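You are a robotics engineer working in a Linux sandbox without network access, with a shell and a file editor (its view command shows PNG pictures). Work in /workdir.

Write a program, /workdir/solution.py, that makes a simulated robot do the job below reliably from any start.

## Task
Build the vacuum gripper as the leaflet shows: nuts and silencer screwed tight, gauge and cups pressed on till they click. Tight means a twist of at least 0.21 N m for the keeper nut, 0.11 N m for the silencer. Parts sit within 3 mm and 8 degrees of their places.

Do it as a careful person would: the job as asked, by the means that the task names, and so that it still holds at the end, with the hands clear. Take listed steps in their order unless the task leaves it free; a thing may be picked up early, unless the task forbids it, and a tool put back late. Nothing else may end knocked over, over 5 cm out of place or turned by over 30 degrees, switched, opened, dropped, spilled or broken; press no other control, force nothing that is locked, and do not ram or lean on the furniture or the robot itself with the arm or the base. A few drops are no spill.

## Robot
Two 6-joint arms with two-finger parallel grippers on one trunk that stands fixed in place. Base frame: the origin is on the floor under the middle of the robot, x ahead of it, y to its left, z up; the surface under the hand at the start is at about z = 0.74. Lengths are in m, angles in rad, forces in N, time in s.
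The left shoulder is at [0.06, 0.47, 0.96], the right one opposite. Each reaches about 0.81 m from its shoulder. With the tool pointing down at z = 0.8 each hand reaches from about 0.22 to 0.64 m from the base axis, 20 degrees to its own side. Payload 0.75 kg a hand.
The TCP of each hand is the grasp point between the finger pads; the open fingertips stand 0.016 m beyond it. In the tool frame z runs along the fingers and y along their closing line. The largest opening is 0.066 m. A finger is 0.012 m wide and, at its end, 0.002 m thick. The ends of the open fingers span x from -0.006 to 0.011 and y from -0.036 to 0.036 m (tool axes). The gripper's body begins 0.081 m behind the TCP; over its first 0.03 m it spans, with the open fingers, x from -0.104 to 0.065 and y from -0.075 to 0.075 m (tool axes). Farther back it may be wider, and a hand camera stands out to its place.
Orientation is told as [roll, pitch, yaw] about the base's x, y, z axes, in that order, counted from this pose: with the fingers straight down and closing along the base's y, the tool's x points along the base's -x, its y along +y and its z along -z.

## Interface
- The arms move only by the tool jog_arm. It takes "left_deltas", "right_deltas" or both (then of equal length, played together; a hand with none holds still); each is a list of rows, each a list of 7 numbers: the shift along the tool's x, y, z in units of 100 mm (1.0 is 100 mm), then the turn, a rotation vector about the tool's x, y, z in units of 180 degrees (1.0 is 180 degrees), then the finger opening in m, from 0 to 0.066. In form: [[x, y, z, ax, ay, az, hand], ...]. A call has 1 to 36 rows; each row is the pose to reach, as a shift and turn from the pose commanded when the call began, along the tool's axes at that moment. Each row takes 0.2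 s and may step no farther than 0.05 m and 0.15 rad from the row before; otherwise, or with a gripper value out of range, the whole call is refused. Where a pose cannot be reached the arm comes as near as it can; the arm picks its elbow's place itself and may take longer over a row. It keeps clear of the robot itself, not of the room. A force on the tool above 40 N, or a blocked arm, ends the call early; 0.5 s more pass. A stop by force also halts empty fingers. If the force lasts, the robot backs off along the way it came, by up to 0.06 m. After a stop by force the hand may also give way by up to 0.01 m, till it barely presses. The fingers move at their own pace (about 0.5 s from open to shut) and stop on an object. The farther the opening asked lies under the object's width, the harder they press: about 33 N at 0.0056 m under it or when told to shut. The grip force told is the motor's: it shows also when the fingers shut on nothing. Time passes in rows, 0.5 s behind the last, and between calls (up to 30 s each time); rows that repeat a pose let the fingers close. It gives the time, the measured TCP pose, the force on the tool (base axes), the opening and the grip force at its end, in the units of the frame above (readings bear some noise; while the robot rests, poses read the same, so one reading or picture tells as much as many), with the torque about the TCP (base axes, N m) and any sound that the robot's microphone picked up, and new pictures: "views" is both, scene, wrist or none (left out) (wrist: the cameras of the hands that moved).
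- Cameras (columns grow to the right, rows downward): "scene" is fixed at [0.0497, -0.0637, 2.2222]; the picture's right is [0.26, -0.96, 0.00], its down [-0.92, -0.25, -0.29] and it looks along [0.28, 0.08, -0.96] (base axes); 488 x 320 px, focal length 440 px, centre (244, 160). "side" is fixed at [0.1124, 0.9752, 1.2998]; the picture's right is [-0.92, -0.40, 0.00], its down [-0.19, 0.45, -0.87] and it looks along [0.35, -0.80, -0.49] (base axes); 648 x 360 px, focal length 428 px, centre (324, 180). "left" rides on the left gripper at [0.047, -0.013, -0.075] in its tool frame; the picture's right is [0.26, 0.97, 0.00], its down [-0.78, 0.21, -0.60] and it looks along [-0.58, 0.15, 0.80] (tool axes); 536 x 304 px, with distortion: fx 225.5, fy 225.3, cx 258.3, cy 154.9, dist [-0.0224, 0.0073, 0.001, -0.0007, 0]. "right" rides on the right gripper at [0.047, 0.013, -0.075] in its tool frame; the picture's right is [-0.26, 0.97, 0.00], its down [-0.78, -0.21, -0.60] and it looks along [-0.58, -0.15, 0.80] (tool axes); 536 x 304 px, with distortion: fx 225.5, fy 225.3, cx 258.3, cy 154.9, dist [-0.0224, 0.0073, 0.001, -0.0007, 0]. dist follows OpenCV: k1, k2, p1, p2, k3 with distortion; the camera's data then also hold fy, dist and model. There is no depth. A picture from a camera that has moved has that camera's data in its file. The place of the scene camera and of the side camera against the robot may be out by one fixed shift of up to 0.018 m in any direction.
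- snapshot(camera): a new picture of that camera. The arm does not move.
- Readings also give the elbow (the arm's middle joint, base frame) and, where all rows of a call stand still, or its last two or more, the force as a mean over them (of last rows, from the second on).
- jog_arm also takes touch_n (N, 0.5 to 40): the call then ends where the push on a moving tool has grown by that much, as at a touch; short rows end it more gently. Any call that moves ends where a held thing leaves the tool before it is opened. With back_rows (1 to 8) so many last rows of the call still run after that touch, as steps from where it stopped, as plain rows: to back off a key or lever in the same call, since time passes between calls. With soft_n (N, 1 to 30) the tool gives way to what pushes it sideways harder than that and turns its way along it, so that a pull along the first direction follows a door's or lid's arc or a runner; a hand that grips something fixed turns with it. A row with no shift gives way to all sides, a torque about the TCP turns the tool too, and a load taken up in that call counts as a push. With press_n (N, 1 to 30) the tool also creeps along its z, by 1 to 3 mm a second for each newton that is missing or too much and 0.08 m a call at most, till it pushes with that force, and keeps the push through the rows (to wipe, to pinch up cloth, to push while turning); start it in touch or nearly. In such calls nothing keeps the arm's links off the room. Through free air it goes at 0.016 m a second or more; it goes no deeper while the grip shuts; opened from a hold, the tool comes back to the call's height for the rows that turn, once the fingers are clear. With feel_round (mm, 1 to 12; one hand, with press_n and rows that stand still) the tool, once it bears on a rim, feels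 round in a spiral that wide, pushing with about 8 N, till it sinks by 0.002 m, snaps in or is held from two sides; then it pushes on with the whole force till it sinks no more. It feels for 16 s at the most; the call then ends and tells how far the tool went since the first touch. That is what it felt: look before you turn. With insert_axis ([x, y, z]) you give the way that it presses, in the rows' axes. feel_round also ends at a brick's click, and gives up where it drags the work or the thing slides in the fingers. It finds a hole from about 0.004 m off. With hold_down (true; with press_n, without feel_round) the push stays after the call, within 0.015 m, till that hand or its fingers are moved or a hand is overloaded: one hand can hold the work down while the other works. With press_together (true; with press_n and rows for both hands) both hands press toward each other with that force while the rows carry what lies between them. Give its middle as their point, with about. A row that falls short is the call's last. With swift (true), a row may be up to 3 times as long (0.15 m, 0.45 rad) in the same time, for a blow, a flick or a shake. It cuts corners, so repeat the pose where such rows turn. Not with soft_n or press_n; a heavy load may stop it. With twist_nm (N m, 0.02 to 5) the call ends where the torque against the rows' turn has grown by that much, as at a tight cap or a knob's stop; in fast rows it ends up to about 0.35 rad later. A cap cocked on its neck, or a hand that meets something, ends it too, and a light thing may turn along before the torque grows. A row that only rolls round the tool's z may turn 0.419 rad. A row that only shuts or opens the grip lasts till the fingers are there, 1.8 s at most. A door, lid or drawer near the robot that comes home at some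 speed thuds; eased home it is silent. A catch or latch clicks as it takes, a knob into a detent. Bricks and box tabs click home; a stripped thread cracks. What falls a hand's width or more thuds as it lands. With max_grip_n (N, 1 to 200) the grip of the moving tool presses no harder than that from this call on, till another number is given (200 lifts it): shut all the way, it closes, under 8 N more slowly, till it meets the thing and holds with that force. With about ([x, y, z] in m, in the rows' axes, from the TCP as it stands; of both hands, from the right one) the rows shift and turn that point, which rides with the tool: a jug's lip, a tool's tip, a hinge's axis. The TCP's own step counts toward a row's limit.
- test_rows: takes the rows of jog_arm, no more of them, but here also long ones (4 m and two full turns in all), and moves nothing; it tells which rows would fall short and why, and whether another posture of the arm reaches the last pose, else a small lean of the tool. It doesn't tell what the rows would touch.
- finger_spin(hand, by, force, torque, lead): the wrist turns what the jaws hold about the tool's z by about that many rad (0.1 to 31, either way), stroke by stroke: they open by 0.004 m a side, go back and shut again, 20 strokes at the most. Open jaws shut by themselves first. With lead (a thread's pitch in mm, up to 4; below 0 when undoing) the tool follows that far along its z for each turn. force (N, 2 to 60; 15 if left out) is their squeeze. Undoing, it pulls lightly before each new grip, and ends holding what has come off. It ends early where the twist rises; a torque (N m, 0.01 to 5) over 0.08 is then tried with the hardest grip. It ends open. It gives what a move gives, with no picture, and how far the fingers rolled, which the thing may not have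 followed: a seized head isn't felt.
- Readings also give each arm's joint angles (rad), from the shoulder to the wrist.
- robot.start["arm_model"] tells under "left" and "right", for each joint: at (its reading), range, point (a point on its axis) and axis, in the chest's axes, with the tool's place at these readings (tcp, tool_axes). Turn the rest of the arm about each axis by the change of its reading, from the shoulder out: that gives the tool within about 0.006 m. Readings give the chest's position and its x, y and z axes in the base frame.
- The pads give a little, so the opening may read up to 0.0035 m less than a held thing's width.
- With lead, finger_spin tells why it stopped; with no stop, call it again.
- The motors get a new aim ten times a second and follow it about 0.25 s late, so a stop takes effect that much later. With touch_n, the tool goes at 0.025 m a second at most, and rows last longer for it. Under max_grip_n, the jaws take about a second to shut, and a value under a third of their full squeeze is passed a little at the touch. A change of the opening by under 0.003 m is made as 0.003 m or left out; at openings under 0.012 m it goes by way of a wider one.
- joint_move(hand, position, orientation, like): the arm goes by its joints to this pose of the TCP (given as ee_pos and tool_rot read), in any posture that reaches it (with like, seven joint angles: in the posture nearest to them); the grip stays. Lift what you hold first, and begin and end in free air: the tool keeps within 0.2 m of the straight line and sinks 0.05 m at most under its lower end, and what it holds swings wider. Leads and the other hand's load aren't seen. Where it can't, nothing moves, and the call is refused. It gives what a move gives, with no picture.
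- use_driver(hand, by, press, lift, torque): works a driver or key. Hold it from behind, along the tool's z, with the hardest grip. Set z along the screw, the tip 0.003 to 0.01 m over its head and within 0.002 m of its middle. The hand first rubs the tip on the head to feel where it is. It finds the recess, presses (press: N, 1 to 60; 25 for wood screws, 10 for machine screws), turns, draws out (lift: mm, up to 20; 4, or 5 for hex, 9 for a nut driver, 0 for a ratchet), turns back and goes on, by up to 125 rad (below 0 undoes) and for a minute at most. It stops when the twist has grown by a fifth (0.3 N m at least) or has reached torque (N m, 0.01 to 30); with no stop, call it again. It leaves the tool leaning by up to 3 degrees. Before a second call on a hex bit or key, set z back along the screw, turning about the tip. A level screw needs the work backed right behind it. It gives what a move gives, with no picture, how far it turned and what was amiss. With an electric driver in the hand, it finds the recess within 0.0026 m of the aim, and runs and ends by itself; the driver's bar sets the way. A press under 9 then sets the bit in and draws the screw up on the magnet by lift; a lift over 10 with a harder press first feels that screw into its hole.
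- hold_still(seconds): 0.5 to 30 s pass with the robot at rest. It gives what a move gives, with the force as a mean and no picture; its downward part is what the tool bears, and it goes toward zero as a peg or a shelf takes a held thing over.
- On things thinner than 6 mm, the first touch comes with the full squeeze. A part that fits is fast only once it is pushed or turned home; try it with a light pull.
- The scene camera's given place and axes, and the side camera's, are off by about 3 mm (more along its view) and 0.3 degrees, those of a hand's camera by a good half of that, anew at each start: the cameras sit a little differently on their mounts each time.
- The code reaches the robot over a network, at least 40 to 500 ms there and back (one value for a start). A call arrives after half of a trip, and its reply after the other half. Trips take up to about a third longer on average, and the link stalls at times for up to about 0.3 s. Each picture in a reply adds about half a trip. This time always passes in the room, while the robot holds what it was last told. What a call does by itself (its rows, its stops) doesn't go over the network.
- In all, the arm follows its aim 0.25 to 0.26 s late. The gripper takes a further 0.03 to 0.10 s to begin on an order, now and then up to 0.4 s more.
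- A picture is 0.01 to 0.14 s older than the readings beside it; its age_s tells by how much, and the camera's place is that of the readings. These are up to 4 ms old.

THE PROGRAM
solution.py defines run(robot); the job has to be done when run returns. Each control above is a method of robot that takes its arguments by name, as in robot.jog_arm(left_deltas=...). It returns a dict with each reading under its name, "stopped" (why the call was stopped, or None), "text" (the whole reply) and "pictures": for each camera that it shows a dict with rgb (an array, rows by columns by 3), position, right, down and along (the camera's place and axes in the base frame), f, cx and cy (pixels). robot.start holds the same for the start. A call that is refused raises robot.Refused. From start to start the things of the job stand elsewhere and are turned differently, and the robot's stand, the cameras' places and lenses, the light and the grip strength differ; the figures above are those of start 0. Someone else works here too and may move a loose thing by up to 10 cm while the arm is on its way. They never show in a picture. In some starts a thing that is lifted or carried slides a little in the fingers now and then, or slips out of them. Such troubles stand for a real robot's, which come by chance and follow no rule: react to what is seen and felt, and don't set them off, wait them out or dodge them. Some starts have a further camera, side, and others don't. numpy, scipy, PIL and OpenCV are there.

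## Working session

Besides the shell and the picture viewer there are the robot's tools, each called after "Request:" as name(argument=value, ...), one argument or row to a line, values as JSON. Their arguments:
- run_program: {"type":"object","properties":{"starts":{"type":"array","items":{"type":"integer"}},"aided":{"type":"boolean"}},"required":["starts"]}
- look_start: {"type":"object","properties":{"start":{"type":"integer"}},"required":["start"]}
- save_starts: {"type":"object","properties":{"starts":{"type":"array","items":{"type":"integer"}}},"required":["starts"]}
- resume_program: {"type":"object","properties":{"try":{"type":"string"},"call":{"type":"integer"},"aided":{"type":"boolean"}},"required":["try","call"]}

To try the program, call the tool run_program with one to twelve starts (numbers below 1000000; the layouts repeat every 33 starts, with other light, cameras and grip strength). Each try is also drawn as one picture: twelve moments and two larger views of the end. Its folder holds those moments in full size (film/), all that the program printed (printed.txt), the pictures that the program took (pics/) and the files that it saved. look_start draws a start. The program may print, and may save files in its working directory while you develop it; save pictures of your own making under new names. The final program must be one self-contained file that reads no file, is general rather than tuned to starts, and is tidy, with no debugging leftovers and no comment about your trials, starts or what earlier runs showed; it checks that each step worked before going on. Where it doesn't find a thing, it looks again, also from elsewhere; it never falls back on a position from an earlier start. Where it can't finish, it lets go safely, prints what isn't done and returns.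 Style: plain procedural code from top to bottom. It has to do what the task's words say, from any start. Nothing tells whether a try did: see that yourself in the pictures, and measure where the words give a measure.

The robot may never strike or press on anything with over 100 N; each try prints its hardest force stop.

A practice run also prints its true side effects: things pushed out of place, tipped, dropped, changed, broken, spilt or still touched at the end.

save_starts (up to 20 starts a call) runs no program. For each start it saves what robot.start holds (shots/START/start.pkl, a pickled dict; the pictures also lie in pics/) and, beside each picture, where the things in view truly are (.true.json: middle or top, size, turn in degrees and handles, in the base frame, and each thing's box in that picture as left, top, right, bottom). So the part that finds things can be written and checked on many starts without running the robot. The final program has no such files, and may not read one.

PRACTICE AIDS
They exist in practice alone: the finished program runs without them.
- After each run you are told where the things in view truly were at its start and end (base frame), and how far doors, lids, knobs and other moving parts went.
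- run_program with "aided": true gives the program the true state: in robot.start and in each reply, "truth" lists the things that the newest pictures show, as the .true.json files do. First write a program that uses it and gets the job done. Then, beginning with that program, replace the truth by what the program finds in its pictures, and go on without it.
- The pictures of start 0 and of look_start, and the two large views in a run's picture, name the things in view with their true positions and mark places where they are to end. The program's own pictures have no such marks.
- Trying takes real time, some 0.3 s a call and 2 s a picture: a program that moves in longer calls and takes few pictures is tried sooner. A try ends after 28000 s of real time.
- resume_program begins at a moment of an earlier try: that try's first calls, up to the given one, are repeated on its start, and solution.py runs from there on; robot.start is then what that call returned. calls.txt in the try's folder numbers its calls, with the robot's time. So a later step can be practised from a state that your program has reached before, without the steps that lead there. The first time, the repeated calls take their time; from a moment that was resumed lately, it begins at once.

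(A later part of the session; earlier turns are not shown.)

```bash
cd /workdir && cat fake.py && (time python fake.py 020 99 2>&1 | tail -8)
```

```text
"""a kinematic stand-in for control-flow tests: perfect arm, perception patched. python fake.py RUN START [fault rate] [seed]"""
import sys,os,numpy as np,math,time
from dev import *
import core,dev
class Refused(Exception): pass
class Fake:
    Refused=Refused
    def __init__(s,run,n,rate,seed):
        L=load(run,n);s.start=L[0]['r'];s.scene=[e for e in L if e['call']=='snapshot' and 'scene' in e['r']['pictures']][0]['r']['pictures']['scene']
        s.A={h:core.make_arm(h,s.start) for h in('left','right')};s.t=0;s.op={h:0.066 for h in s.A};s.rate=rate;s.rng=np.random.default_rng(seed);s.turn=0
    def reply(s):
        r={'stopped':None,'text':'','time_s':s.t,'pictures':{}}
        for h,a in s.A.items():
            q=np.zeros(7);q[core.JOINTS]=a['q'];r.update({h+'_joint angles':q,h+'_opening':s.op[h],h+'_force':[0,0,0],h+'_ft_torque':[0,0,0],h+'_grasp_force':0})
        return r
    def jog_arm(s,left_deltas=None,right_deltas=None,**kw):
        out={}
        for h,rows in(('left',left_deltas),('right',right_deltas)):
            if rows is None: continue
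            assert 1<=len(rows)<=36;a=s.A[h];T0=core.forward(a,a['command']);last=np.eye(4);W=[w for w in world['arms'] if w['name']==h][0];held=W['held']
            for r in rows:
                D=core.pose(np.array(r[:3])/10,core.turn(np.array(r[3:6])*math.pi));d,an=core.apart(last,D);assert d<=0.05 and an<=0.15 and 0<=r[6]<=0.066,(d,an,r);last=D
                q=core.solve(a,T0@D);assert q is not None;a['command']=q;pl=0.9*core.friction(q);c=q+core.sag(q);new=np.clip(a['q'],c-pl,c+pl);s.t+=0.2
                if held:
                    F=forward(a,new)@W['in hand'];k=held['kind']
                    if floor_under(F[:3,3])>TABLE and F[2,3]<PLATE_TOP+(k['seat']/1000+0.005*(k['joint']=='thread')):
                        T=forward(a,new if 'twist_nm' in kw else a['q']);new=solve(a,shifted(T,UP*(PLATE_TOP+k['seat']/1000+0.005*(k['joint']=='thread')-(T@W['in hand'])[2,3])));out['heard']='snap'*(k['joint']=='snap' and s.rng.random()<0.5)
                elif r[6]==0 and not kw and s.op[h]==0:
                    T=forward(a,new);tip=apply(T,[0.006,0,0.016])
                    for p in world['parts']:
                        if p['T'] is not None and np.linalg.norm(p['T'][:2,3]-apply(forward(a,a['q']),[0.006,0,0.016])[:2])<0.008 and tip[2]<PLATE_TOP+p['kind']['seat']/1000+p['kind']['height']: T=forward(a,a['q']);new=solve(a,shifted(T,UP*(PLATE_TOP+p['kind']['seat']/1000+p['kind']['height']-apply(T,[0.006,0,0.016])[2])))
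                a['q']=new
                if r[6]>0.004: s.op[h]=r[6]
                elif not held:
                    g=apply(forward(a,a['q']),GRIP);P=[p for p in world['parts'] if p['T'] is not None and np.linalg.norm(middle_of(p)-g)<0.05 and g[2]-0.004<apply(p['T'],p['kind']['corners'])[:,2].max()+0.002];P.sort(key=lambda p:np.linalg.norm(middle_of(p)-g))
                    s.op[h]=P[0]['kind']['width']-0.001 if P else 0
            if held and s.rng.random()<s.rate/4: s.op[h]=0;out['stopped']='the thing left the tool'
            elif s.rng.random()<s.rate/10: out['stopped']='force';a['command']=a['q']-lag(a['q'],W['way'])
            if 'twist_nm' in kw and not held:
                s.turn+=1
                if s.turn>12: out['stopped']='the torque grew';a['command']=a['q']-lag(a['q'],W['way'])
            elif held: s.turn=0
        s.t+=0.7;return dict(s.reply(),**out)
    def snapshot(s,camera):
        s.t+=0.3;return {'pictures':{camera:s.scene if camera=='scene' else s.start['pictures'][camera]}}
if __name__=='__main__':
    os.makedirs('/tmp/sm',exist_ok=True);os.chdir('/tmp/sm');rate=float(sys.argv[3]) if len(sys.argv)>3 else 0
    F=Fake(sys.argv[1],int(sys.argv[2]),rate,int(sys.argv[4]) if len(sys.argv)>4 else 0);real=core.fit;SHOW[0]=False;realc=core.colour_fit
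    def fit(view,model,T,spread,others=(),tries=3):
        if view['name']=='scene': return real(view,model,T,spread,others,tries)
        if F.rng.random()<rate: return None
        return dict(T=T,match=0.8,count=100,surprise=1,information=np.eye(6)*1e6,covariance=np.eye(6)*1e-8)
    core.fit=fit;core.colour_fit=lambda view,kind,T,reach=0.0:realc(view,kind,T,reach) if view['name']=='scene' and not world['handled'] else (0.8,T)
    rs=core.survey_scene
    def survey_scene(view):
        if not world['sightings']: return rs(view)
        for p in world['parts']:
            if p['T'] is None:
                S=free_spots(p,world['arms'][:1] if F.rng.random()<0.5 else world['arms'][1:],6);R=p['kind']['rests'];p.update(T=S[F.rng.integers(len(S))]@R[F.rng.integers(len(R))],seen=False)
    core.survey_scene=survey_scene;fp=core.find_plate;core.find_plate=lambda v:None if world['sightings'] else fp(v)
    Logged.put=lambda s,*a:setattr(s,'n',s.n+1)
    dev_run(F)
The vacuum gripper is built.
built 19 sim 1352 real 48 calls 802
real	0m48.583s
user	0m47.057s
sys	0m0.428s
```

Request:
run_program(
  starts=[166,167,168,169,170,171,172,173,174,177,182,185],
  aided=true,
)

```text
start 166: the program ran to its end; ended at 1090 s after 658 calls; force stops 0; side effects: none; picture: runs/026_start166/film.png
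truly, at the start (base frame, m): bronze filter middle [0.319, 0.22, 0.755], turned 148.0 degrees; cup stem middle [0.354, 0.341, 0.765], turned -22.0 degrees; bronze filter middle [0.678, 0.617, 0.755], turned 139.0 degrees; cup stem middle [0.441, 0.469, 0.765], turned -8.0 degrees; bronze filter middle [0.499, 0.524, 0.755], turned -117.0 degrees; cup stem middle [0.733, 0.423, 0.765], turned -91.0 degrees; bronze filter middle [0.27, 0.338, 0.755], turned -120.0 degrees; cup stem middle [0.621, 0.241, 0.765], turned 7.0 degrees; keeper bar middle [0.511, -0.138, 0.745], turned -121.0 degrees; keeper bar middle [0.352, -0.061, 0.745], turned 104.0 degrees; ejector cartridge middle [0.377, 0.527, 0.756], turned -149.0 degrees; bellows cup middle [0.722, -0.254, 0.758], turned 141.0 degrees; bellows cup middle [0.625, -0.294, 0.758], turned 120.0 degrees; bellows cup middle [0.631, -0.153, 0.758], turned -135.0 degrees; bellows cup middle [0.308, 0.122, 0.758], turned -23.0 degrees; keeper nut middle [0.606, -0.022, 0.75], turned -14.0 degrees
truly, at the end (base frame, m): bronze filter middle [0.445, 0.22, 0.787], turned 149.0 degrees; cup stem middle [0.525, 0.22, 0.811], turned -25.0 degrees; bronze filter middle [0.525, 0.08, 0.787], turned 84.0 degrees; cup stem middle [0.445, 0.22, 0.811], turned -41.0 degrees; bronze filter middle [0.525, 0.22, 0.787], turned -152.0 degrees; cup stem middle [0.445, 0.08, 0.811], turned -178.0 degrees; bronze filter middle [0.445, 0.08, 0.787], turned -129.0 degrees; cup stem middle [0.525, 0.08, 0.811], turned 36.0 degrees; keeper bar middle [0.445, 0.149, 0.795], turned -90.0 degrees; keeper bar middle [0.525, 0.149, 0.795], turned 90.0 degrees; ejector cartridge middle [0.485, 0.032, 0.788], turned 114.0 degrees; bellows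 cup middle [0.722, -0.254, 0.758], turned 141.0 degrees; bellows cup middle [0.625, -0.294, 0.758], turned 120.0 degrees; bellows cup middle [0.631, -0.153, 0.758], turned -135.0 degrees; bellows cup middle [0.308, 0.122, 0.758], turned -23.0 degrees; keeper nut middle [0.568, -0.025, 0.754], turned 131.0 degrees
Trying again: the nut slipped.
Trying again: no nut is found that can be taken.
Trying again: no nut is found that can be taken.
Trying again: no nut is found that can be taken.
Trying again: no nut is found that can be taken.
Trying again: no nut is found that can be taken.
Not fitted: nut, gauge, silencer, cup, cup, cup, cup.
built 12 sim 1090 real 2223 calls 659

start 167: the program ran to its end; ended at 1645 s after 975 calls; force stops 0; side effects: none; picture: runs/026_start167/film.png
truly, at the start (base frame, m): bronze filter middle [0.344, 0.341, 0.755], turned 86.0 degrees; cup stem middle [0.544, 0.449, 0.765], turned 99.0 degrees; bronze filter middle [0.275, 0.047, 0.755], turned -132.0 degrees; cup stem middle [0.653, 0.316, 0.765], turned -152.0 degrees; bronze filter middle [0.277, 0.276, 0.755], turned -132.0 degrees; cup stem middle [0.744, 0.342, 0.765], turned 153.0 degrees; bronze filter middle [0.53, 0.241, 0.755], turned -37.0 degrees; cup stem middle [0.328, 0.164, 0.765], turned 63.0 degrees; keeper bar middle [0.418, -0.321, 0.745], turned -81.0 degrees; keeper bar middle [0.303, -0.187, 0.745], turned -93.0 degrees; ejector cartridge middle [0.643, 0.235, 0.756], turned 21.0 degrees; bellows cup middle [0.375, -0.129, 0.758], turned 159.0 degrees; bellows cup middle [0.6, -0.142, 0.758], turned -116.0 degrees; bellows cup middle [0.563, -0.245, 0.758], turned -112.0 degrees; bellows cup middle [0.397, -0.487, 0.758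], turned 148.0 degrees; keeper nut middle [0.601, -0.342, 0.75], turned -111.0 degrees
truly, at the end (base frame, m): bronze filter middle [0.444, 0.069, 0.787], turned 63.0 degrees; cup stem middle [0.444, 0.069, 0.811], turned 79.0 degrees; bronze filter middle [0.524, 0.07, 0.787], turned -78.0 degrees; cup stem middle [0.524, 0.07, 0.811], turned -179.0 degrees; bronze filter middle [0.525, -0.071, 0.787], turned -34.0 degrees; cup stem middle [0.525, -0.07, 0.811], turned 7.0 degrees; keeper bar middle [0.524, 0.0, 0.795], turned 90.0 degrees; keeper bar middle [0.445, 0.0, 0.795], turned -90.0 degrees; ejector cartridge middle [0.485, -0.118, 0.788], turned -63.0 degrees; bellows cup middle [0.444, 0.069, 0.844], turned -143.0 degrees; bellows cup middle [0.445, -0.07, 0.844], turned -72.0 degrees; bellows cup middle [0.525, -0.07, 0.844], turned -105.0 degrees; bellows cup middle [0.524, 0.07, 0.844], turned -39.0 degrees; keeper nut middle [0.525, 0.0, 0.81], turned -151.0 degrees; keeper nut middle [0.445, 0.0, 0.81], turned -41.0 degrees; silencer middle [0.485, -0.118, 0.805], turned 38.0 degrees
Trying again: the right arm met something.
The vacuum gripper is built.
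built 19 sim 1645 real 4660 calls 976

start 168: the program ran to its end; ended at 1651 s after 1049 calls; force stops 0; side effects: none; picture: runs/026_start168/film.png
truly, at the start (base frame, m): bronze filter middle [0.461, 0.355, 0.755], turned -146.0 degrees; cup stem middle [0.687, 0.413, 0.765], turned -70.0 degrees; bronze filter middle [0.678, 0.461, 0.755], turned -126.0 degrees; cup stem middle [0.28, 0.391, 0.765], turned -41.0 degrees; bronze filter middle [0.597, 0.077, 0.755], turned -81.0 degrees; cup stem middle [0.437, 0.443, 0.765], turned -169.0 degrees; bronze filter middle [0.457, 0.505, 0.755], turned 49.0 degrees; cup stem middle [0.336, 0.103, 0.765], turned -155.0 degrees; keeper bar middle [0.36, -0.496, 0.745], turned 179.0 degrees; keeper bar middle [0.309, -0.186, 0.745], turned -106.0 degrees; ejector cartridge middle [0.423, 0.198, 0.756], turned -33.0 degrees; bellows cup middle [0.694, -0.202, 0.758], turned 9.0 degrees; bellows cup middle [0.464, -0.371, 0.758], turned 25.0 degrees; bellows cup middle [0.434, -0.234, 0.758], turned 104.0 degrees; bellows cup middle [0.581, -0.249, 0.758], turned 116.0 degrees; keeper nut middle [0.46, -0.301, 0.75], turned 14.0 degrees
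truly, at the end (base frame, m): bronze filter middle [0.525, 0.07, 0.787], turned 140.0 degrees; cup stem middle [0.524, 0.07, 0.811], turned -107.0 degrees; bronze filter middle [0.445, 0.07, 0.787], turned -144.0 degrees; cup stem middle [0.445, -0.07, 0.811], turned 25.0 degrees; bronze filter middle [0.445, -0.07, 0.787], turned -132.0 degrees; cup stem middle [0.444, 0.07, 0.811], turned 149.0 degrees; bronze filter middle [0.525, -0.07, 0.787], turned 123.0 degrees; cup stem middle [0.524, -0.07, 0.811], turned -179.0 degrees; keeper bar middle [0.444, 0.0, 0.795], turned -90.0 degrees; keeper bar middle [0.524, 0.0, 0.795], turned -90.0 degrees; ejector cartridge middle [0.484, -0.118, 0.788], turned -38.0 degrees; bellows cup middle [0.445, -0.07, 0.844], turned -8.0 degrees; bellows cup middle [0.524, 0.07, 0.844], turned -168.0 degrees; bellows cup middle [0.444, 0.07, 0.844], turned -2.0 degrees; bellows cup middle [0.524, -0.07, 0.844], turned 135.0 degrees; keeper nut middle [0.445, 0.0, 0.81], turned -34.0 degrees
Trying again: the right arm met something.
Trying again: the right arm met something.
Trying again: the nut slipped.
The vacuum gripper is built.
built 19 sim 1651 real 4638 calls 1050

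start 169: the program ran to its end; ended at 1169 s after 693 calls; force stops 1, the hardest at 40 N; side effects: none; picture: runs/026_start169/film.png
truly, at the start (base frame, m): bronze filter middle [0.374, 0.07, 0.755], turned 49.0 degrees; cup stem middle [0.45, 0.368, 0.765], turned -172.0 degrees; bronze filter middle [0.486, 0.223, 0.755], turned -84.0 degrees; cup stem middle [0.51, 0.449, 0.765], turned -121.0 degrees; bronze filter middle [0.331, 0.186, 0.755], turned 26.0 degrees; cup stem middle [0.609, -0.005, 0.765], turned 114.0 degrees; bronze filter middle [0.282, 0.147, 0.755], turned 94.0 degrees; cup stem middle [0.293, 0.075, 0.765], turned -118.0 degrees; keeper bar middle [0.435, -0.431, 0.745], turned 116.0 degrees; keeper bar middle [0.339, -0.349, 0.745], turned 94.0 degrees; ejector cartridge middle [0.413, 0.233, 0.756], turned -60.0 degrees; bellows cup middle [0.494, -0.271, 0.758], turned 166.0 degrees; bellows cup middle [0.667, -0.378, 0.758], turned 129.0 degrees; bellows cup middle [0.603, -0.095, 0.758], turned 57.0 degrees; bellows cup middle [0.304, -0.101, 0.758], turned 1.0 degrees; keeper nut middle [0.587, -0.309, 0.75], turned 5.0 degrees
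truly, at the end (base frame, m): 
Trying again: no nut is found that can be taken.
Trying again: no nut is found that can be taken.
Trying again: no nut is found that can be taken.
Trying again: no nut is found that can be taken.
Trying again: no nut is found that can be taken.
Not fitted: nut, gauge, silencer, cup, cup, cup, cup.
built 12 sim 1164 real 2904 calls 694

start 170: the program ran to its end; ended at 1910 s after 1027 calls; force stops 1, the hardest at 40 N; side effects: none; picture: runs/026_start170/film.png
truly, at the start (base frame, m): bronze filter middle [0.513, 0.328, 0.755], turned -50.0 degrees; cup stem middle [0.351, 0.121, 0.765], turned -102.0 degrees; bronze filter middle [0.405, 0.353, 0.755], turned -59.0 degrees; cup stem middle [0.601, 0.007, 0.765], turned -33.0 degrees; bronze filter middle [0.471, 0.279, 0.755], turned -87.0 degrees; cup stem middle [0.33, 0.346, 0.765], turned -76.0 degrees; bronze filter middle [0.619, 0.507, 0.755], turned 11.0 degrees; cup stem middle [0.654, 0.283, 0.765], turned 109.0 degrees; keeper bar middle [0.445, -0.402, 0.745], turned 83.0 degrees; keeper bar middle [0.324, -0.114, 0.745], turned 89.0 degrees; ejector cartridge middle [0.466, 0.365, 0.756], turned -111.0 degrees; bellows cup middle [0.471, -0.244, 0.758], turned -134.0 degrees; bellows cup middle [0.608, -0.147, 0.758], turned 144.0 degrees; bellows cup middle [0.654, -0.462, 0.758], turned 77.0 degrees; bellows cup middle [0.663, -0.256, 0.758], turned -36.0 degrees; keeper nut middle [0.29, -0.314, 0.75], turned -131.0 degrees
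truly, at the end (base frame, m): bronze filter middle [0.445, -0.071, 0.787], turned 44.0 degrees; cup stem middle [0.524, -0.07, 0.811], turned -135.0 degrees; bronze filter middle [0.525, -0.071, 0.787], turned 39.0 degrees; cup stem middle [0.445, 0.07, 0.811], turned -167.0 degrees; bronze filter middle [0.445, 0.069, 0.787], turned -121.0 degrees; cup stem middle [0.445, -0.07, 0.811], turned 4.0 degrees; bronze filter middle [0.525, 0.069, 0.787], turned -32.0 degrees; cup stem middle [0.524, 0.07, 0.811], turned 84.0 degrees; keeper bar middle [0.445, 0.0, 0.795], turned -90.0 degrees; keeper bar middle [0.524, 0.0, 0.795], turned 90.0 degrees; ejector cartridge middle [0.485, -0.119, 0.788], turned -30.0 degrees; bellows cup middle [0.445, -0.07, 0.844], turned -117.0 degrees; bellows cup middle [0.524, 0.07, 0.844], turned -152.0 degrees; bellows cup middle [0.524, -0.07, 0.844], turned 126.0 degrees; bellows cup middle [0.445, 0.07, 0.844], turned 29.0 degrees; keeper nut middle [0.445, 0.0, 0.81], turned -56.0 degrees
Trying again: the right arm met something.
Trying again: no nut is found that can be taken.
Trying again: no nut is found that can be taken.
Trying again: no nut is found that can be taken.
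Trying again: the fingers did not close on the gauge.
The vacuum gripper is built.
built 19 sim 1910 real 4994 calls 1028

start 171: the program ran to its end; ended at 2112 s after 1172 calls; force stops 0; side effects: none; picture: runs/026_start171/film.png
truly, at the start (base frame, m): bronze filter middle [0.68, 0.358, 0.755], turned -83.0 degrees; cup stem middle [0.504, 0.265, 0.765], turned -76.0 degrees; bronze filter middle [0.321, 0.297, 0.755], turned 30.0 degrees; cup stem middle [0.347, 0.382, 0.765], turned -67.0 degrees; bronze filter middle [0.342, 0.249, 0.755], turned 58.0 degrees; cup stem middle [0.311, 0.053, 0.765], turned 49.0 degrees; bronze filter middle [0.441, 0.234, 0.755], turned 40.0 degrees; cup stem middle [0.69, 0.265, 0.765], turned -74.0 degrees; keeper bar middle [0.329, -0.382, 0.745], turned -90.0 degrees; keeper bar middle [0.359, -0.13, 0.745], turned 94.0 degrees; ejector cartridge middle [0.376, 0.054, 0.756], turned -66.0 degrees; bellows cup middle [0.398, -0.346, 0.758], turned -109.0 degrees; bellows cup middle [0.437, -0.484, 0.758], turned 25.0 degrees; bellows cup middle [0.545, -0.213, 0.758], turned 166.0 degrees; bellows cup middle [0.623, -0.304, 0.758], turned -51.0 degrees; keeper nut middle [0.445, -0.23, 0.75], turned 140.0 degrees
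truly, at the end (base frame, m): bronze filter middle [0.525, 0.07, 0.787], turned -114.0 degrees; cup stem middle [0.525, 0.07, 0.811], turned -31.0 degrees; bronze filter middle [0.445, -0.07, 0.787], turned -111.0 degrees; cup stem middle [0.445, 0.07, 0.811], turned -97.0 degrees; bronze filter middle [0.526, -0.07, 0.787], turned -83.0 degrees; cup stem middle [0.526, -0.07, 0.811], turned 16.0 degrees; bronze filter middle [0.445, 0.07, 0.787], turned 30.0 degrees; cup stem middle [0.445, -0.07, 0.811], turned -80.0 degrees; keeper bar middle [0.525, 0.0, 0.795], turned -90.0 degrees; keeper bar middle [0.444, 0.0, 0.795], turned -90.0 degrees; ejector cartridge middle [0.486, -0.117, 0.788], turned -44.0 degrees; bellows cup middle [0.445, -0.07, 0.844], turned -90.0 degrees; bellows cup middle [0.525, 0.07, 0.844], turned -53.0 degrees; bellows cup middle [0.445, 0.07, 0.844], turned 111.0 degrees; bellows cup middle [0.526, -0.07, 0.844], turned -27.0 degrees; keeper nut middle [0.445, 0.0, 0.81], turned 171.0 degrees
Trying again: the stem is not as it was seen.
Trying again: the right arm met something.
Trying again: no nut is found that can be taken.
Trying again: no nut is found that can be taken.
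Trying again: the nut is not as it was seen.
Trying again: the nut is not as it was seen.
Trying again: the nut is not as it was seen.
Trying again: the nut is not as it was seen.
Trying again: the nut is not as it was seen.
Trying again: the nut is not as it was seen.
Trying again: no nut is found that can be taken.
The vacuum gripper is built.
built 19 sim 2112 real 5364 calls 1173

start 172: the program ran to its end; ended at 1800 s after 1096 calls; force stops 1, the hardest at 40 N; side effects: none; picture: runs/026_start172/film.png
truly, at the start (base frame, m): bronze filter middle [0.425, 0.214, 0.755], turned -103.0 degrees; cup stem middle [0.483, 0.535, 0.765], turned -99.0 degrees; bronze filter middle [0.676, 0.516, 0.755], turned -27.0 degrees; cup stem middle [0.545, 0.277, 0.765], turned 67.0 degrees; bronze filter middle [0.677, 0.341, 0.755], turned 14.0 degrees; cup stem middle [0.487, 0.422, 0.765], turned -155.0 degrees; bronze filter middle [0.648, 0.108, 0.755], turned -104.0 degrees; cup stem middle [0.335, 0.326, 0.765], turned 158.0 degrees; keeper bar middle [0.443, -0.35, 0.745], turned -88.0 degrees; keeper bar middle [0.34, -0.342, 0.745], turned 95.0 degrees; ejector cartridge middle [0.679, 0.168, 0.756], turned 63.0 degrees; bellows cup middle [0.558, -0.446, 0.758], turned -75.0 degrees; bellows cup middle [0.574, -0.303, 0.758], turned 165.0 degrees; bellows cup middle [0.388, -0.103, 0.758], turned -81.0 degrees; bellows cup middle [0.628, -0.19, 0.758], turned 70.0 degrees; keeper nut middle [0.503, -0.198, 0.75], turned 159.0 degrees
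truly, at the end (base frame, m): bronze filter middle [0.494, 0.12, 0.787], turned -127.0 degrees; cup stem middle [0.574, -0.02, 0.811], turned 67.0 degrees; bronze filter middle [0.574, 0.12, 0.787], turned -68.0 degrees; cup stem middle [0.574, 0.12, 0.811], turned 24.0 degrees; bronze filter middle [0.575, -0.02, 0.787], turned 32.0 degrees; cup stem middle [0.494, 0.12, 0.811], turned 174.0 degrees; bronze filter middle [0.495, -0.02, 0.787], turned -124.0 degrees; cup stem middle [0.495, -0.02, 0.811], turned -104.0 degrees; keeper bar middle [0.574, 0.05, 0.795], turned -90.0 degrees; keeper bar middle [0.494, 0.05, 0.795], turned -90.0 degrees; ejector cartridge middle [0.535, -0.068, 0.788], turned 61.0 degrees; bellows cup middle [0.574, -0.02, 0.844], turned -138.0 degrees; bellows cup middle [0.494, 0.12, 0.844], turned 120.0 degrees; bellows cup middle [0.574, 0.12, 0.844], turned -54.0 degrees; bellows cup middle [0.495, -0.02, 0.844], turned 91.0 degrees; keeper nut middle [0.575, 0.05, 0.81], turned 117.0 degrees
The vacuum gripper is built.
built 19 sim 1800 real 4801 calls 1097

start 173: the program ran to its end; ended at 1923 s after 985 calls; force stops 1, the hardest at 40 N; side effects: vacuum gauge on the floor; picture: runs/026_start173/film.png
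truly, at the start (base frame, m): bronze filter middle [0.619, 0.229, 0.755], turned -63.0 degrees; cup stem middle [0.278, 0.322, 0.765], turned 167.0 degrees; bronze filter middle [0.477, 0.378, 0.755], turned 154.0 degrees; cup stem middle [0.361, 0.223, 0.765], turned 49.0 degrees; bronze filter middle [0.281, 0.236, 0.755], turned -125.0 degrees; cup stem middle [0.481, 0.332, 0.765], turned 111.0 degrees; bronze filter middle [0.482, 0.492, 0.755], turned 170.0 degrees; cup stem middle [0.645, 0.527, 0.765], turned -3.0 degrees; keeper bar middle [0.451, -0.182, 0.745], turned 86.0 degrees; keeper bar middle [0.351, -0.228, 0.745], turned -82.0 degrees; ejector cartridge middle [0.623, 0.114, 0.756], turned 82.0 degrees; bellows cup middle [0.532, -0.241, 0.758], turned -150.0 degrees; bellows cup middle [0.599, -0.118, 0.758], turned 166.0 degrees; bellows cup middle [0.68, -0.209, 0.758], turned 168.0 degrees; bellows cup middle [0.322, -0.379, 0.758], turned 153.0 degrees; keeper nut middle [0.606, -0.338, 0.75], turned 36.0 degrees
truly, at the end (base frame, m): bronze filter middle [0.525, 0.03, 0.787], turned -81.0 degrees; cup stem middle [0.445, 0.031, 0.811], turned -110.0 degrees; bronze filter middle [0.445, 0.03, 0.787], turned -178.0 degrees; cup stem middle [0.445, 0.17, 0.811], turned 28.0 degrees; bronze filter middle [0.445, 0.17, 0.787], turned -117.0 degrees; cup stem middle [0.525, 0.17, 0.811], turned 96.0 degrees; bronze filter middle [0.525, 0.17, 0.787], turned 135.0 degrees; cup stem middle [0.525, 0.03, 0.811], turned -41.0 degrees; keeper bar middle [0.525, 0.1, 0.795], turned 90.0 degrees; keeper bar middle [0.445, 0.101, 0.795], turned 90.0 degrees; ejector cartridge middle [0.485, -0.018, 0.788], turned 75.0 degrees; bellows cup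 middle [0.532, -0.241, 0.758], turned -150.0 degrees; bellows cup middle [0.599, -0.118, 0.758], turned 166.0 degrees; bellows cup middle [0.68, -0.209, 0.758], turned 168.0 degrees; bellows cup middle [0.322, -0.379, 0.758], turned 153.0 degrees; keeper nut middle [0.445, 0.1, 0.81], turned -33.0 degrees
Trying again: the gauge slipped.
Trying again: the fingers did not close on the gauge.
Trying again: the fingers did not close on the gauge.
Trying again: the fingers did not close on the gauge.
Trying again: the fingers did not close on the gauge.
Trying again: the fingers did not close on the gauge.
Trying again: the fingers did not close on the gauge.
Trying again: the fingers did not close on the gauge.
Trying again: the fingers did not close on the gauge.
Trying again: the fingers did not close on the gauge.
Trying again: the fingers did not close on the gauge.
Trying again: the fingers did not close on the gauge.
Trying again: no gauge is found that can be taken.
Trying again: the fingers did not close on the gauge.
Trying again: the fingers did not close on the gauge.
Trying again: the fingers did not close on the gauge.
Trying again: the fingers did not close on the gauge.
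Trying again: no gauge is found that can be taken.
Trying again: no gauge is found that can be taken.
Trying again: no gauge is found that can be taken.
Trying again: no gauge is found that can be taken.
Not fitted: gauge, silencer, cup, cup, cup, cup.
built 13 sim 1920 real 4039 calls 986

start 174: the program ran to its end; ended at 1982 s after 1209 calls; force stops 19, the hardest at 47 N; side effects: none; picture: runs/026_start174/film.png
truly, at the start (base frame, m): bronze filter middle [0.454, 0.433, 0.755], turned -91.0 degrees; cup stem middle [0.315, 0.277, 0.765], turned 130.0 degrees; bronze filter middle [0.418, 0.591, 0.755], turned 25.0 degrees; cup stem middle [0.32, 0.481, 0.765], turned -94.0 degrees; bronze filter middle [0.64, 0.288, 0.755], turned 156.0 degrees; cup stem middle [0.381, 0.282, 0.765], turned -117.0 degrees; bronze filter middle [0.622, 0.497, 0.755], turned 96.0 degrees; cup stem middle [0.634, 0.653, 0.765], turned 35.0 degrees; keeper bar middle [0.329, -0.12, 0.745], turned -51.0 degrees; keeper bar middle [0.438, -0.263, 0.745], turned -160.0 degrees; ejector cartridge middle [0.303, 0.348, 0.756], turned -13.0 degrees; bellows cup middle [0.345, 0.137, 0.758], turned -65.0 degrees; bellows cup middle [0.611, -0.325, 0.758], turned -72.0 degrees; bellows cup middle [0.539, -0.024, 0.758], turned -93.0 degrees; bellows cup middle [0.528, -0.113, 0.758], turned 140.0 degrees; keeper nut middle [0.648, -0.119, 0.75], turned -137.0 degrees
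truly, at the end (base frame, m): bronze filter middle [0.445, 0.27, 0.787], turned -111.0 degrees; cup stem middle [0.526, 0.27, 0.811], turned 141.0 degrees; bronze filter middle [0.525, 0.27, 0.787], turned -16.0 degrees; cup stem middle [0.446, 0.269, 0.811], turned -125.0 degrees; bronze filter middle [0.446, 0.13, 0.787], turned 130.0 degrees; cup stem middle [0.445, 0.129, 0.811], turned -161.0 degrees; bronze filter middle [0.525, 0.13, 0.787], turned 63.0 degrees; cup stem middle [0.525, 0.13, 0.811], turned -20.0 degrees; keeper bar middle [0.525, 0.199, 0.795], turned -90.0 degrees; keeper bar middle [0.445, 0.199, 0.795], turned -91.0 degrees; ejector cartridge middle [0.485, 0.082, 0.788], turned -4.0 degrees; bellows cup middle [0.345, 0.137, 0.758], turned -65.0 degrees; bellows cup middle [0.611, -0.325, 0.758], turned -72.0 degrees; bellows cup middle [0.539, -0.024, 0.758], turned -93.0 degrees; bellows cup middle [0.528, -0.113, 0.758], turned 140.0 degrees; keeper nut middle [0.321, 0.251, 0.75], turned -26.0 degrees
Trying again: the left arm met something.
Trying again: the left arm met something.
Trying again: the left arm met something.
Trying again: the left arm met something.
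Trying again: the left arm met something.
Trying again: the left arm met something.
Trying again: the left arm met something.
Trying again: the left arm met something.
Trying again: the left arm met something.
Trying again: the left arm met something.
Trying again: no nut is found that can be taken.
Trying again: the left arm met something.
Trying again: the left arm met something.
Trying again: the left arm met something.
Trying again: no nut is found that can be taken.
Trying again: the left arm met something.
Trying again: the left arm met something.
Trying again: the left arm met something.
Trying again: the left arm met something.
Trying again: the left arm met something.
Trying again: the left arm met something.
Not fitted: nut, nut, gauge, silencer, cup, cup, cup, cup.
built 11 sim 1982 real 5323 calls 1210

start 177: the program ran to its end; ended at 1849 s after 1027 calls; force stops 0; side effects: none; picture: runs/026_start177/film.png
truly, at the start (base frame, m): bronze filter middle [0.506, 0.286, 0.755], turned -66.0 degrees; cup stem middle [0.285, 0.245, 0.765], turned -120.0 degrees; bronze filter middle [0.461, 0.39, 0.759], turned 18.0 degrees; cup stem middle [0.495, 0.019, 0.765], turned -77.0 degrees; bronze filter middle [0.524, 0.106, 0.755], turned -83.0 degrees; cup stem middle [0.197, 0.121, 0.765], turned 62.0 degrees; bronze filter middle [0.546, 0.498, 0.755], turned -67.0 degrees; cup stem middle [0.599, 0.266, 0.765], turned 73.0 degrees; keeper bar middle [0.367, -0.308, 0.745], turned 75.0 degrees; keeper bar middle [0.218, -0.239, 0.745], turned -99.0 degrees; ejector cartridge middle [0.194, 0.184, 0.756], turned -25.0 degrees; bellows cup middle [0.534, -0.395, 0.758], turned 112.0 degrees; bellows cup middle [0.451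, -0.275, 0.758], turned -175.0 degrees; bellows cup middle [0.22, -0.032, 0.758], turned 87.0 degrees; bellows cup middle [0.446, -0.524, 0.758], turned -9.0 degrees; keeper nut middle [0.512, -0.098, 0.75], turned 174.0 degrees
truly, at the end (base frame, m): bronze filter middle [0.344, 0.07, 0.787], turned -99.0 degrees; cup stem middle [0.425, 0.07, 0.811], turned -139.0 degrees; bronze filter middle [0.344, -0.07, 0.787], turned -44.0 degrees; cup stem middle [0.345, 0.07, 0.811], turned -67.0 degrees; bronze filter middle [0.425, -0.07, 0.787], turned -71.0 degrees; cup stem middle [0.345, -0.07, 0.811], turned 128.0 degrees; bronze filter middle [0.425, 0.069, 0.787], turned -120.0 degrees; cup stem middle [0.425, -0.07, 0.811], turned 100.0 degrees; keeper bar middle [0.425, 0.0, 0.795], turned -90.0 degrees; keeper bar middle [0.345, -0.001, 0.795], turned -90.0 degrees; ejector cartridge middle [0.385, -0.119, 0.788], turned 98.0 degrees; bellows cup middle [0.425, 0.07, 0.844], turned -85.0 degrees; bellows cup middle [0.425, -0.07, 0.844], turned -152.0 degrees; bellows cup middle [0.345, -0.07, 0.844], turned -162.0 degrees; bellows cup middle [0.345, 0.07, 0.844], turned -7.0 degrees; keeper nut middle [0.345, -0.001, 0.81], turned -58.0 degrees
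Trying again: no stem is found that can be taken.
Trying again: no bar is found that can be taken.
Trying again: no bar is found that can be taken.
Trying again: the fingers did not close on the bar.
The vacuum gripper is built.
built 19 sim 1849 real 4597 calls 1028

start 182: the program ran to its end; ended at 1722 s after 1018 calls; force stops 0; side effects: none; picture: runs/026_start182/film.png
truly, at the start (base frame, m): bronze filter middle [0.464, 0.409, 0.755], turned -61.0 degrees; cup stem middle [0.308, 0.231, 0.765], turned 118.0 degrees; bronze filter middle [0.554, 0.285, 0.747], turned 180.0 degrees; cup stem middle [0.293, 0.379, 0.765], turned -8.0 degrees; bronze filter middle [0.433, 0.588, 0.755], turned -113.0 degrees; cup stem middle [0.589, 0.15, 0.765], turned -58.0 degrees; bronze filter middle [0.655, 0.376, 0.755], turned -82.0 degrees; cup stem middle [0.319, 0.07, 0.765], turned -59.0 degrees; keeper bar middle [0.365, -0.176, 0.745], turned -84.0 degrees; keeper bar middle [0.286, -0.121, 0.745], turned 95.0 degrees; ejector cartridge middle [0.378, 0.202, 0.756], turned 10.0 degrees; bellows cup middle [0.554, -0.232, 0.758], turned 145.0 degrees; bellows cup middle [0.487, -0.102, 0.758], turned 136.0 degrees; bellows cup middle [0.676, -0.169, 0.758], turned 31.0 degrees; bellows cup middle [0.467, -0.207, 0.758], turned -94.0 degrees; keeper nut middle [0.586, -0.301, 0.75], turned 70.0 degrees
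truly, at the end (base frame, m): bronze filter middle [0.525, 0.03, 0.787], turned 147.0 degrees; cup stem middle [0.524, 0.03, 0.811], turned -10.0 degrees; bronze filter middle [0.445, 0.03, 0.787], turned 46.0 degrees; cup stem middle [0.445, 0.17, 0.811], turned -22.0 degrees; bronze filter middle [0.525, 0.17, 0.787], turned -160.0 degrees; cup stem middle [0.445, 0.03, 0.811], turned -63.0 degrees; bronze filter middle [0.445, 0.17, 0.787], turned -30.0 degrees; cup stem middle [0.525, 0.17, 0.811], turned -40.0 degrees; keeper bar middle [0.445, 0.099, 0.795], turned 90.0 degrees; keeper bar middle [0.525, 0.1, 0.795], turned 90.0 degrees; ejector cartridge middle [0.485, -0.018, 0.788], turned -50.0 degrees; bellows cup middle [0.525, 0.17, 0.844], turned -152.0 degrees; bellows cup middle [0.445, 0.03, 0.844], turned 97.0 degrees; bellows cup middle [0.524, 0.03, 0.844], turned 52.0 degrees; bellows cup middle [0.445, 0.17, 0.844], turned -41.0 degrees; keeper nut middle [0.445, 0.1, 0.81], turned -4.0 degrees
Trying again: the filter is not as it was seen.
Trying again: the bar has moved.
The vacuum gripper is built.
built 19 sim 1722 real 4388 calls 1019

start 185: the program ran to its end; ended at 1744 s after 1016 calls; force stops 0; side effects: none; picture: runs/026_start185/film.png
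truly, at the start (base frame, m): bronze filter middle [0.497, 0.358, 0.755], turned 172.0 degrees; cup stem middle [0.334, 0.325, 0.765], turned 116.0 degrees; bronze filter middle [0.323, 0.413, 0.755], turned 87.0 degrees; cup stem middle [0.627, 0.151, 0.765], turned 167.0 degrees; bronze filter middle [0.45, 0.488, 0.755], turned -135.0 degrees; cup stem middle [0.407, 0.244, 0.765], turned 145.0 degrees; bronze filter middle [0.608, -0.006, 0.755], turned -129.0 degrees; cup stem middle [0.376, 0.391, 0.765], turned 66.0 degrees; keeper bar middle [0.586, -0.351, 0.745], turned 100.0 degrees; keeper bar middle [0.339, -0.294, 0.745], turned -120.0 degrees; ejector cartridge middle [0.668, 0.346, 0.756], turned -27.0 degrees; bellows cup middle [0.47, -0.312, 0.758], turned -87.0 degrees; bellows cup middle [0.393, -0.458, 0.758], turned 31.0 degrees; bellows cup middle [0.471, -0.224, 0.758], turned -52.0 degrees; bellows cup middle [0.594, -0.124, 0.758], turned 54.0 degrees; keeper nut middle [0.578, -0.512, 0.75], turned -100.0 degrees
truly, at the end (base frame, m): bronze filter middle [0.525, 0.07, 0.787], turned -174.0 degrees; cup stem middle [0.445, -0.07, 0.811], turned -151.0 degrees; bronze filter middle [0.445, -0.07, 0.787], turned 140.0 degrees; cup stem middle [0.524, 0.07, 0.811], turned 165.0 degrees; bronze filter middle [0.445, 0.07, 0.787], turned 172.0 degrees; cup stem middle [0.525, -0.069, 0.811], turned -102.0 degrees; bronze filter middle [0.525, -0.069, 0.787], turned 141.0 degrees; cup stem middle [0.445, 0.07, 0.811], turned 23.0 degrees; keeper bar middle [0.524, 0.0, 0.795], turned 90.0 degrees; keeper bar middle [0.445, 0.001, 0.795], turned -90.0 degrees; ejector cartridge middle [0.485, -0.118, 0.788], turned -21.0 degrees;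 bellows cup middle [0.445, 0.07, 0.844], turned 66.0 degrees; bellows cup middle [0.445, -0.07, 0.844], turned 153.0 degrees; bellows cup middle [0.525, -0.069, 0.844], turned -91.0 degrees; bellows cup middle [0.524, 0.07, 0.844], turned 154.0 degrees; keeper nut middle [0.445, 0.0, 0.81], turned -103.0 degrees
The vacuum gripper is built.
built 19 sim 1744 real 4776 calls 1017
```

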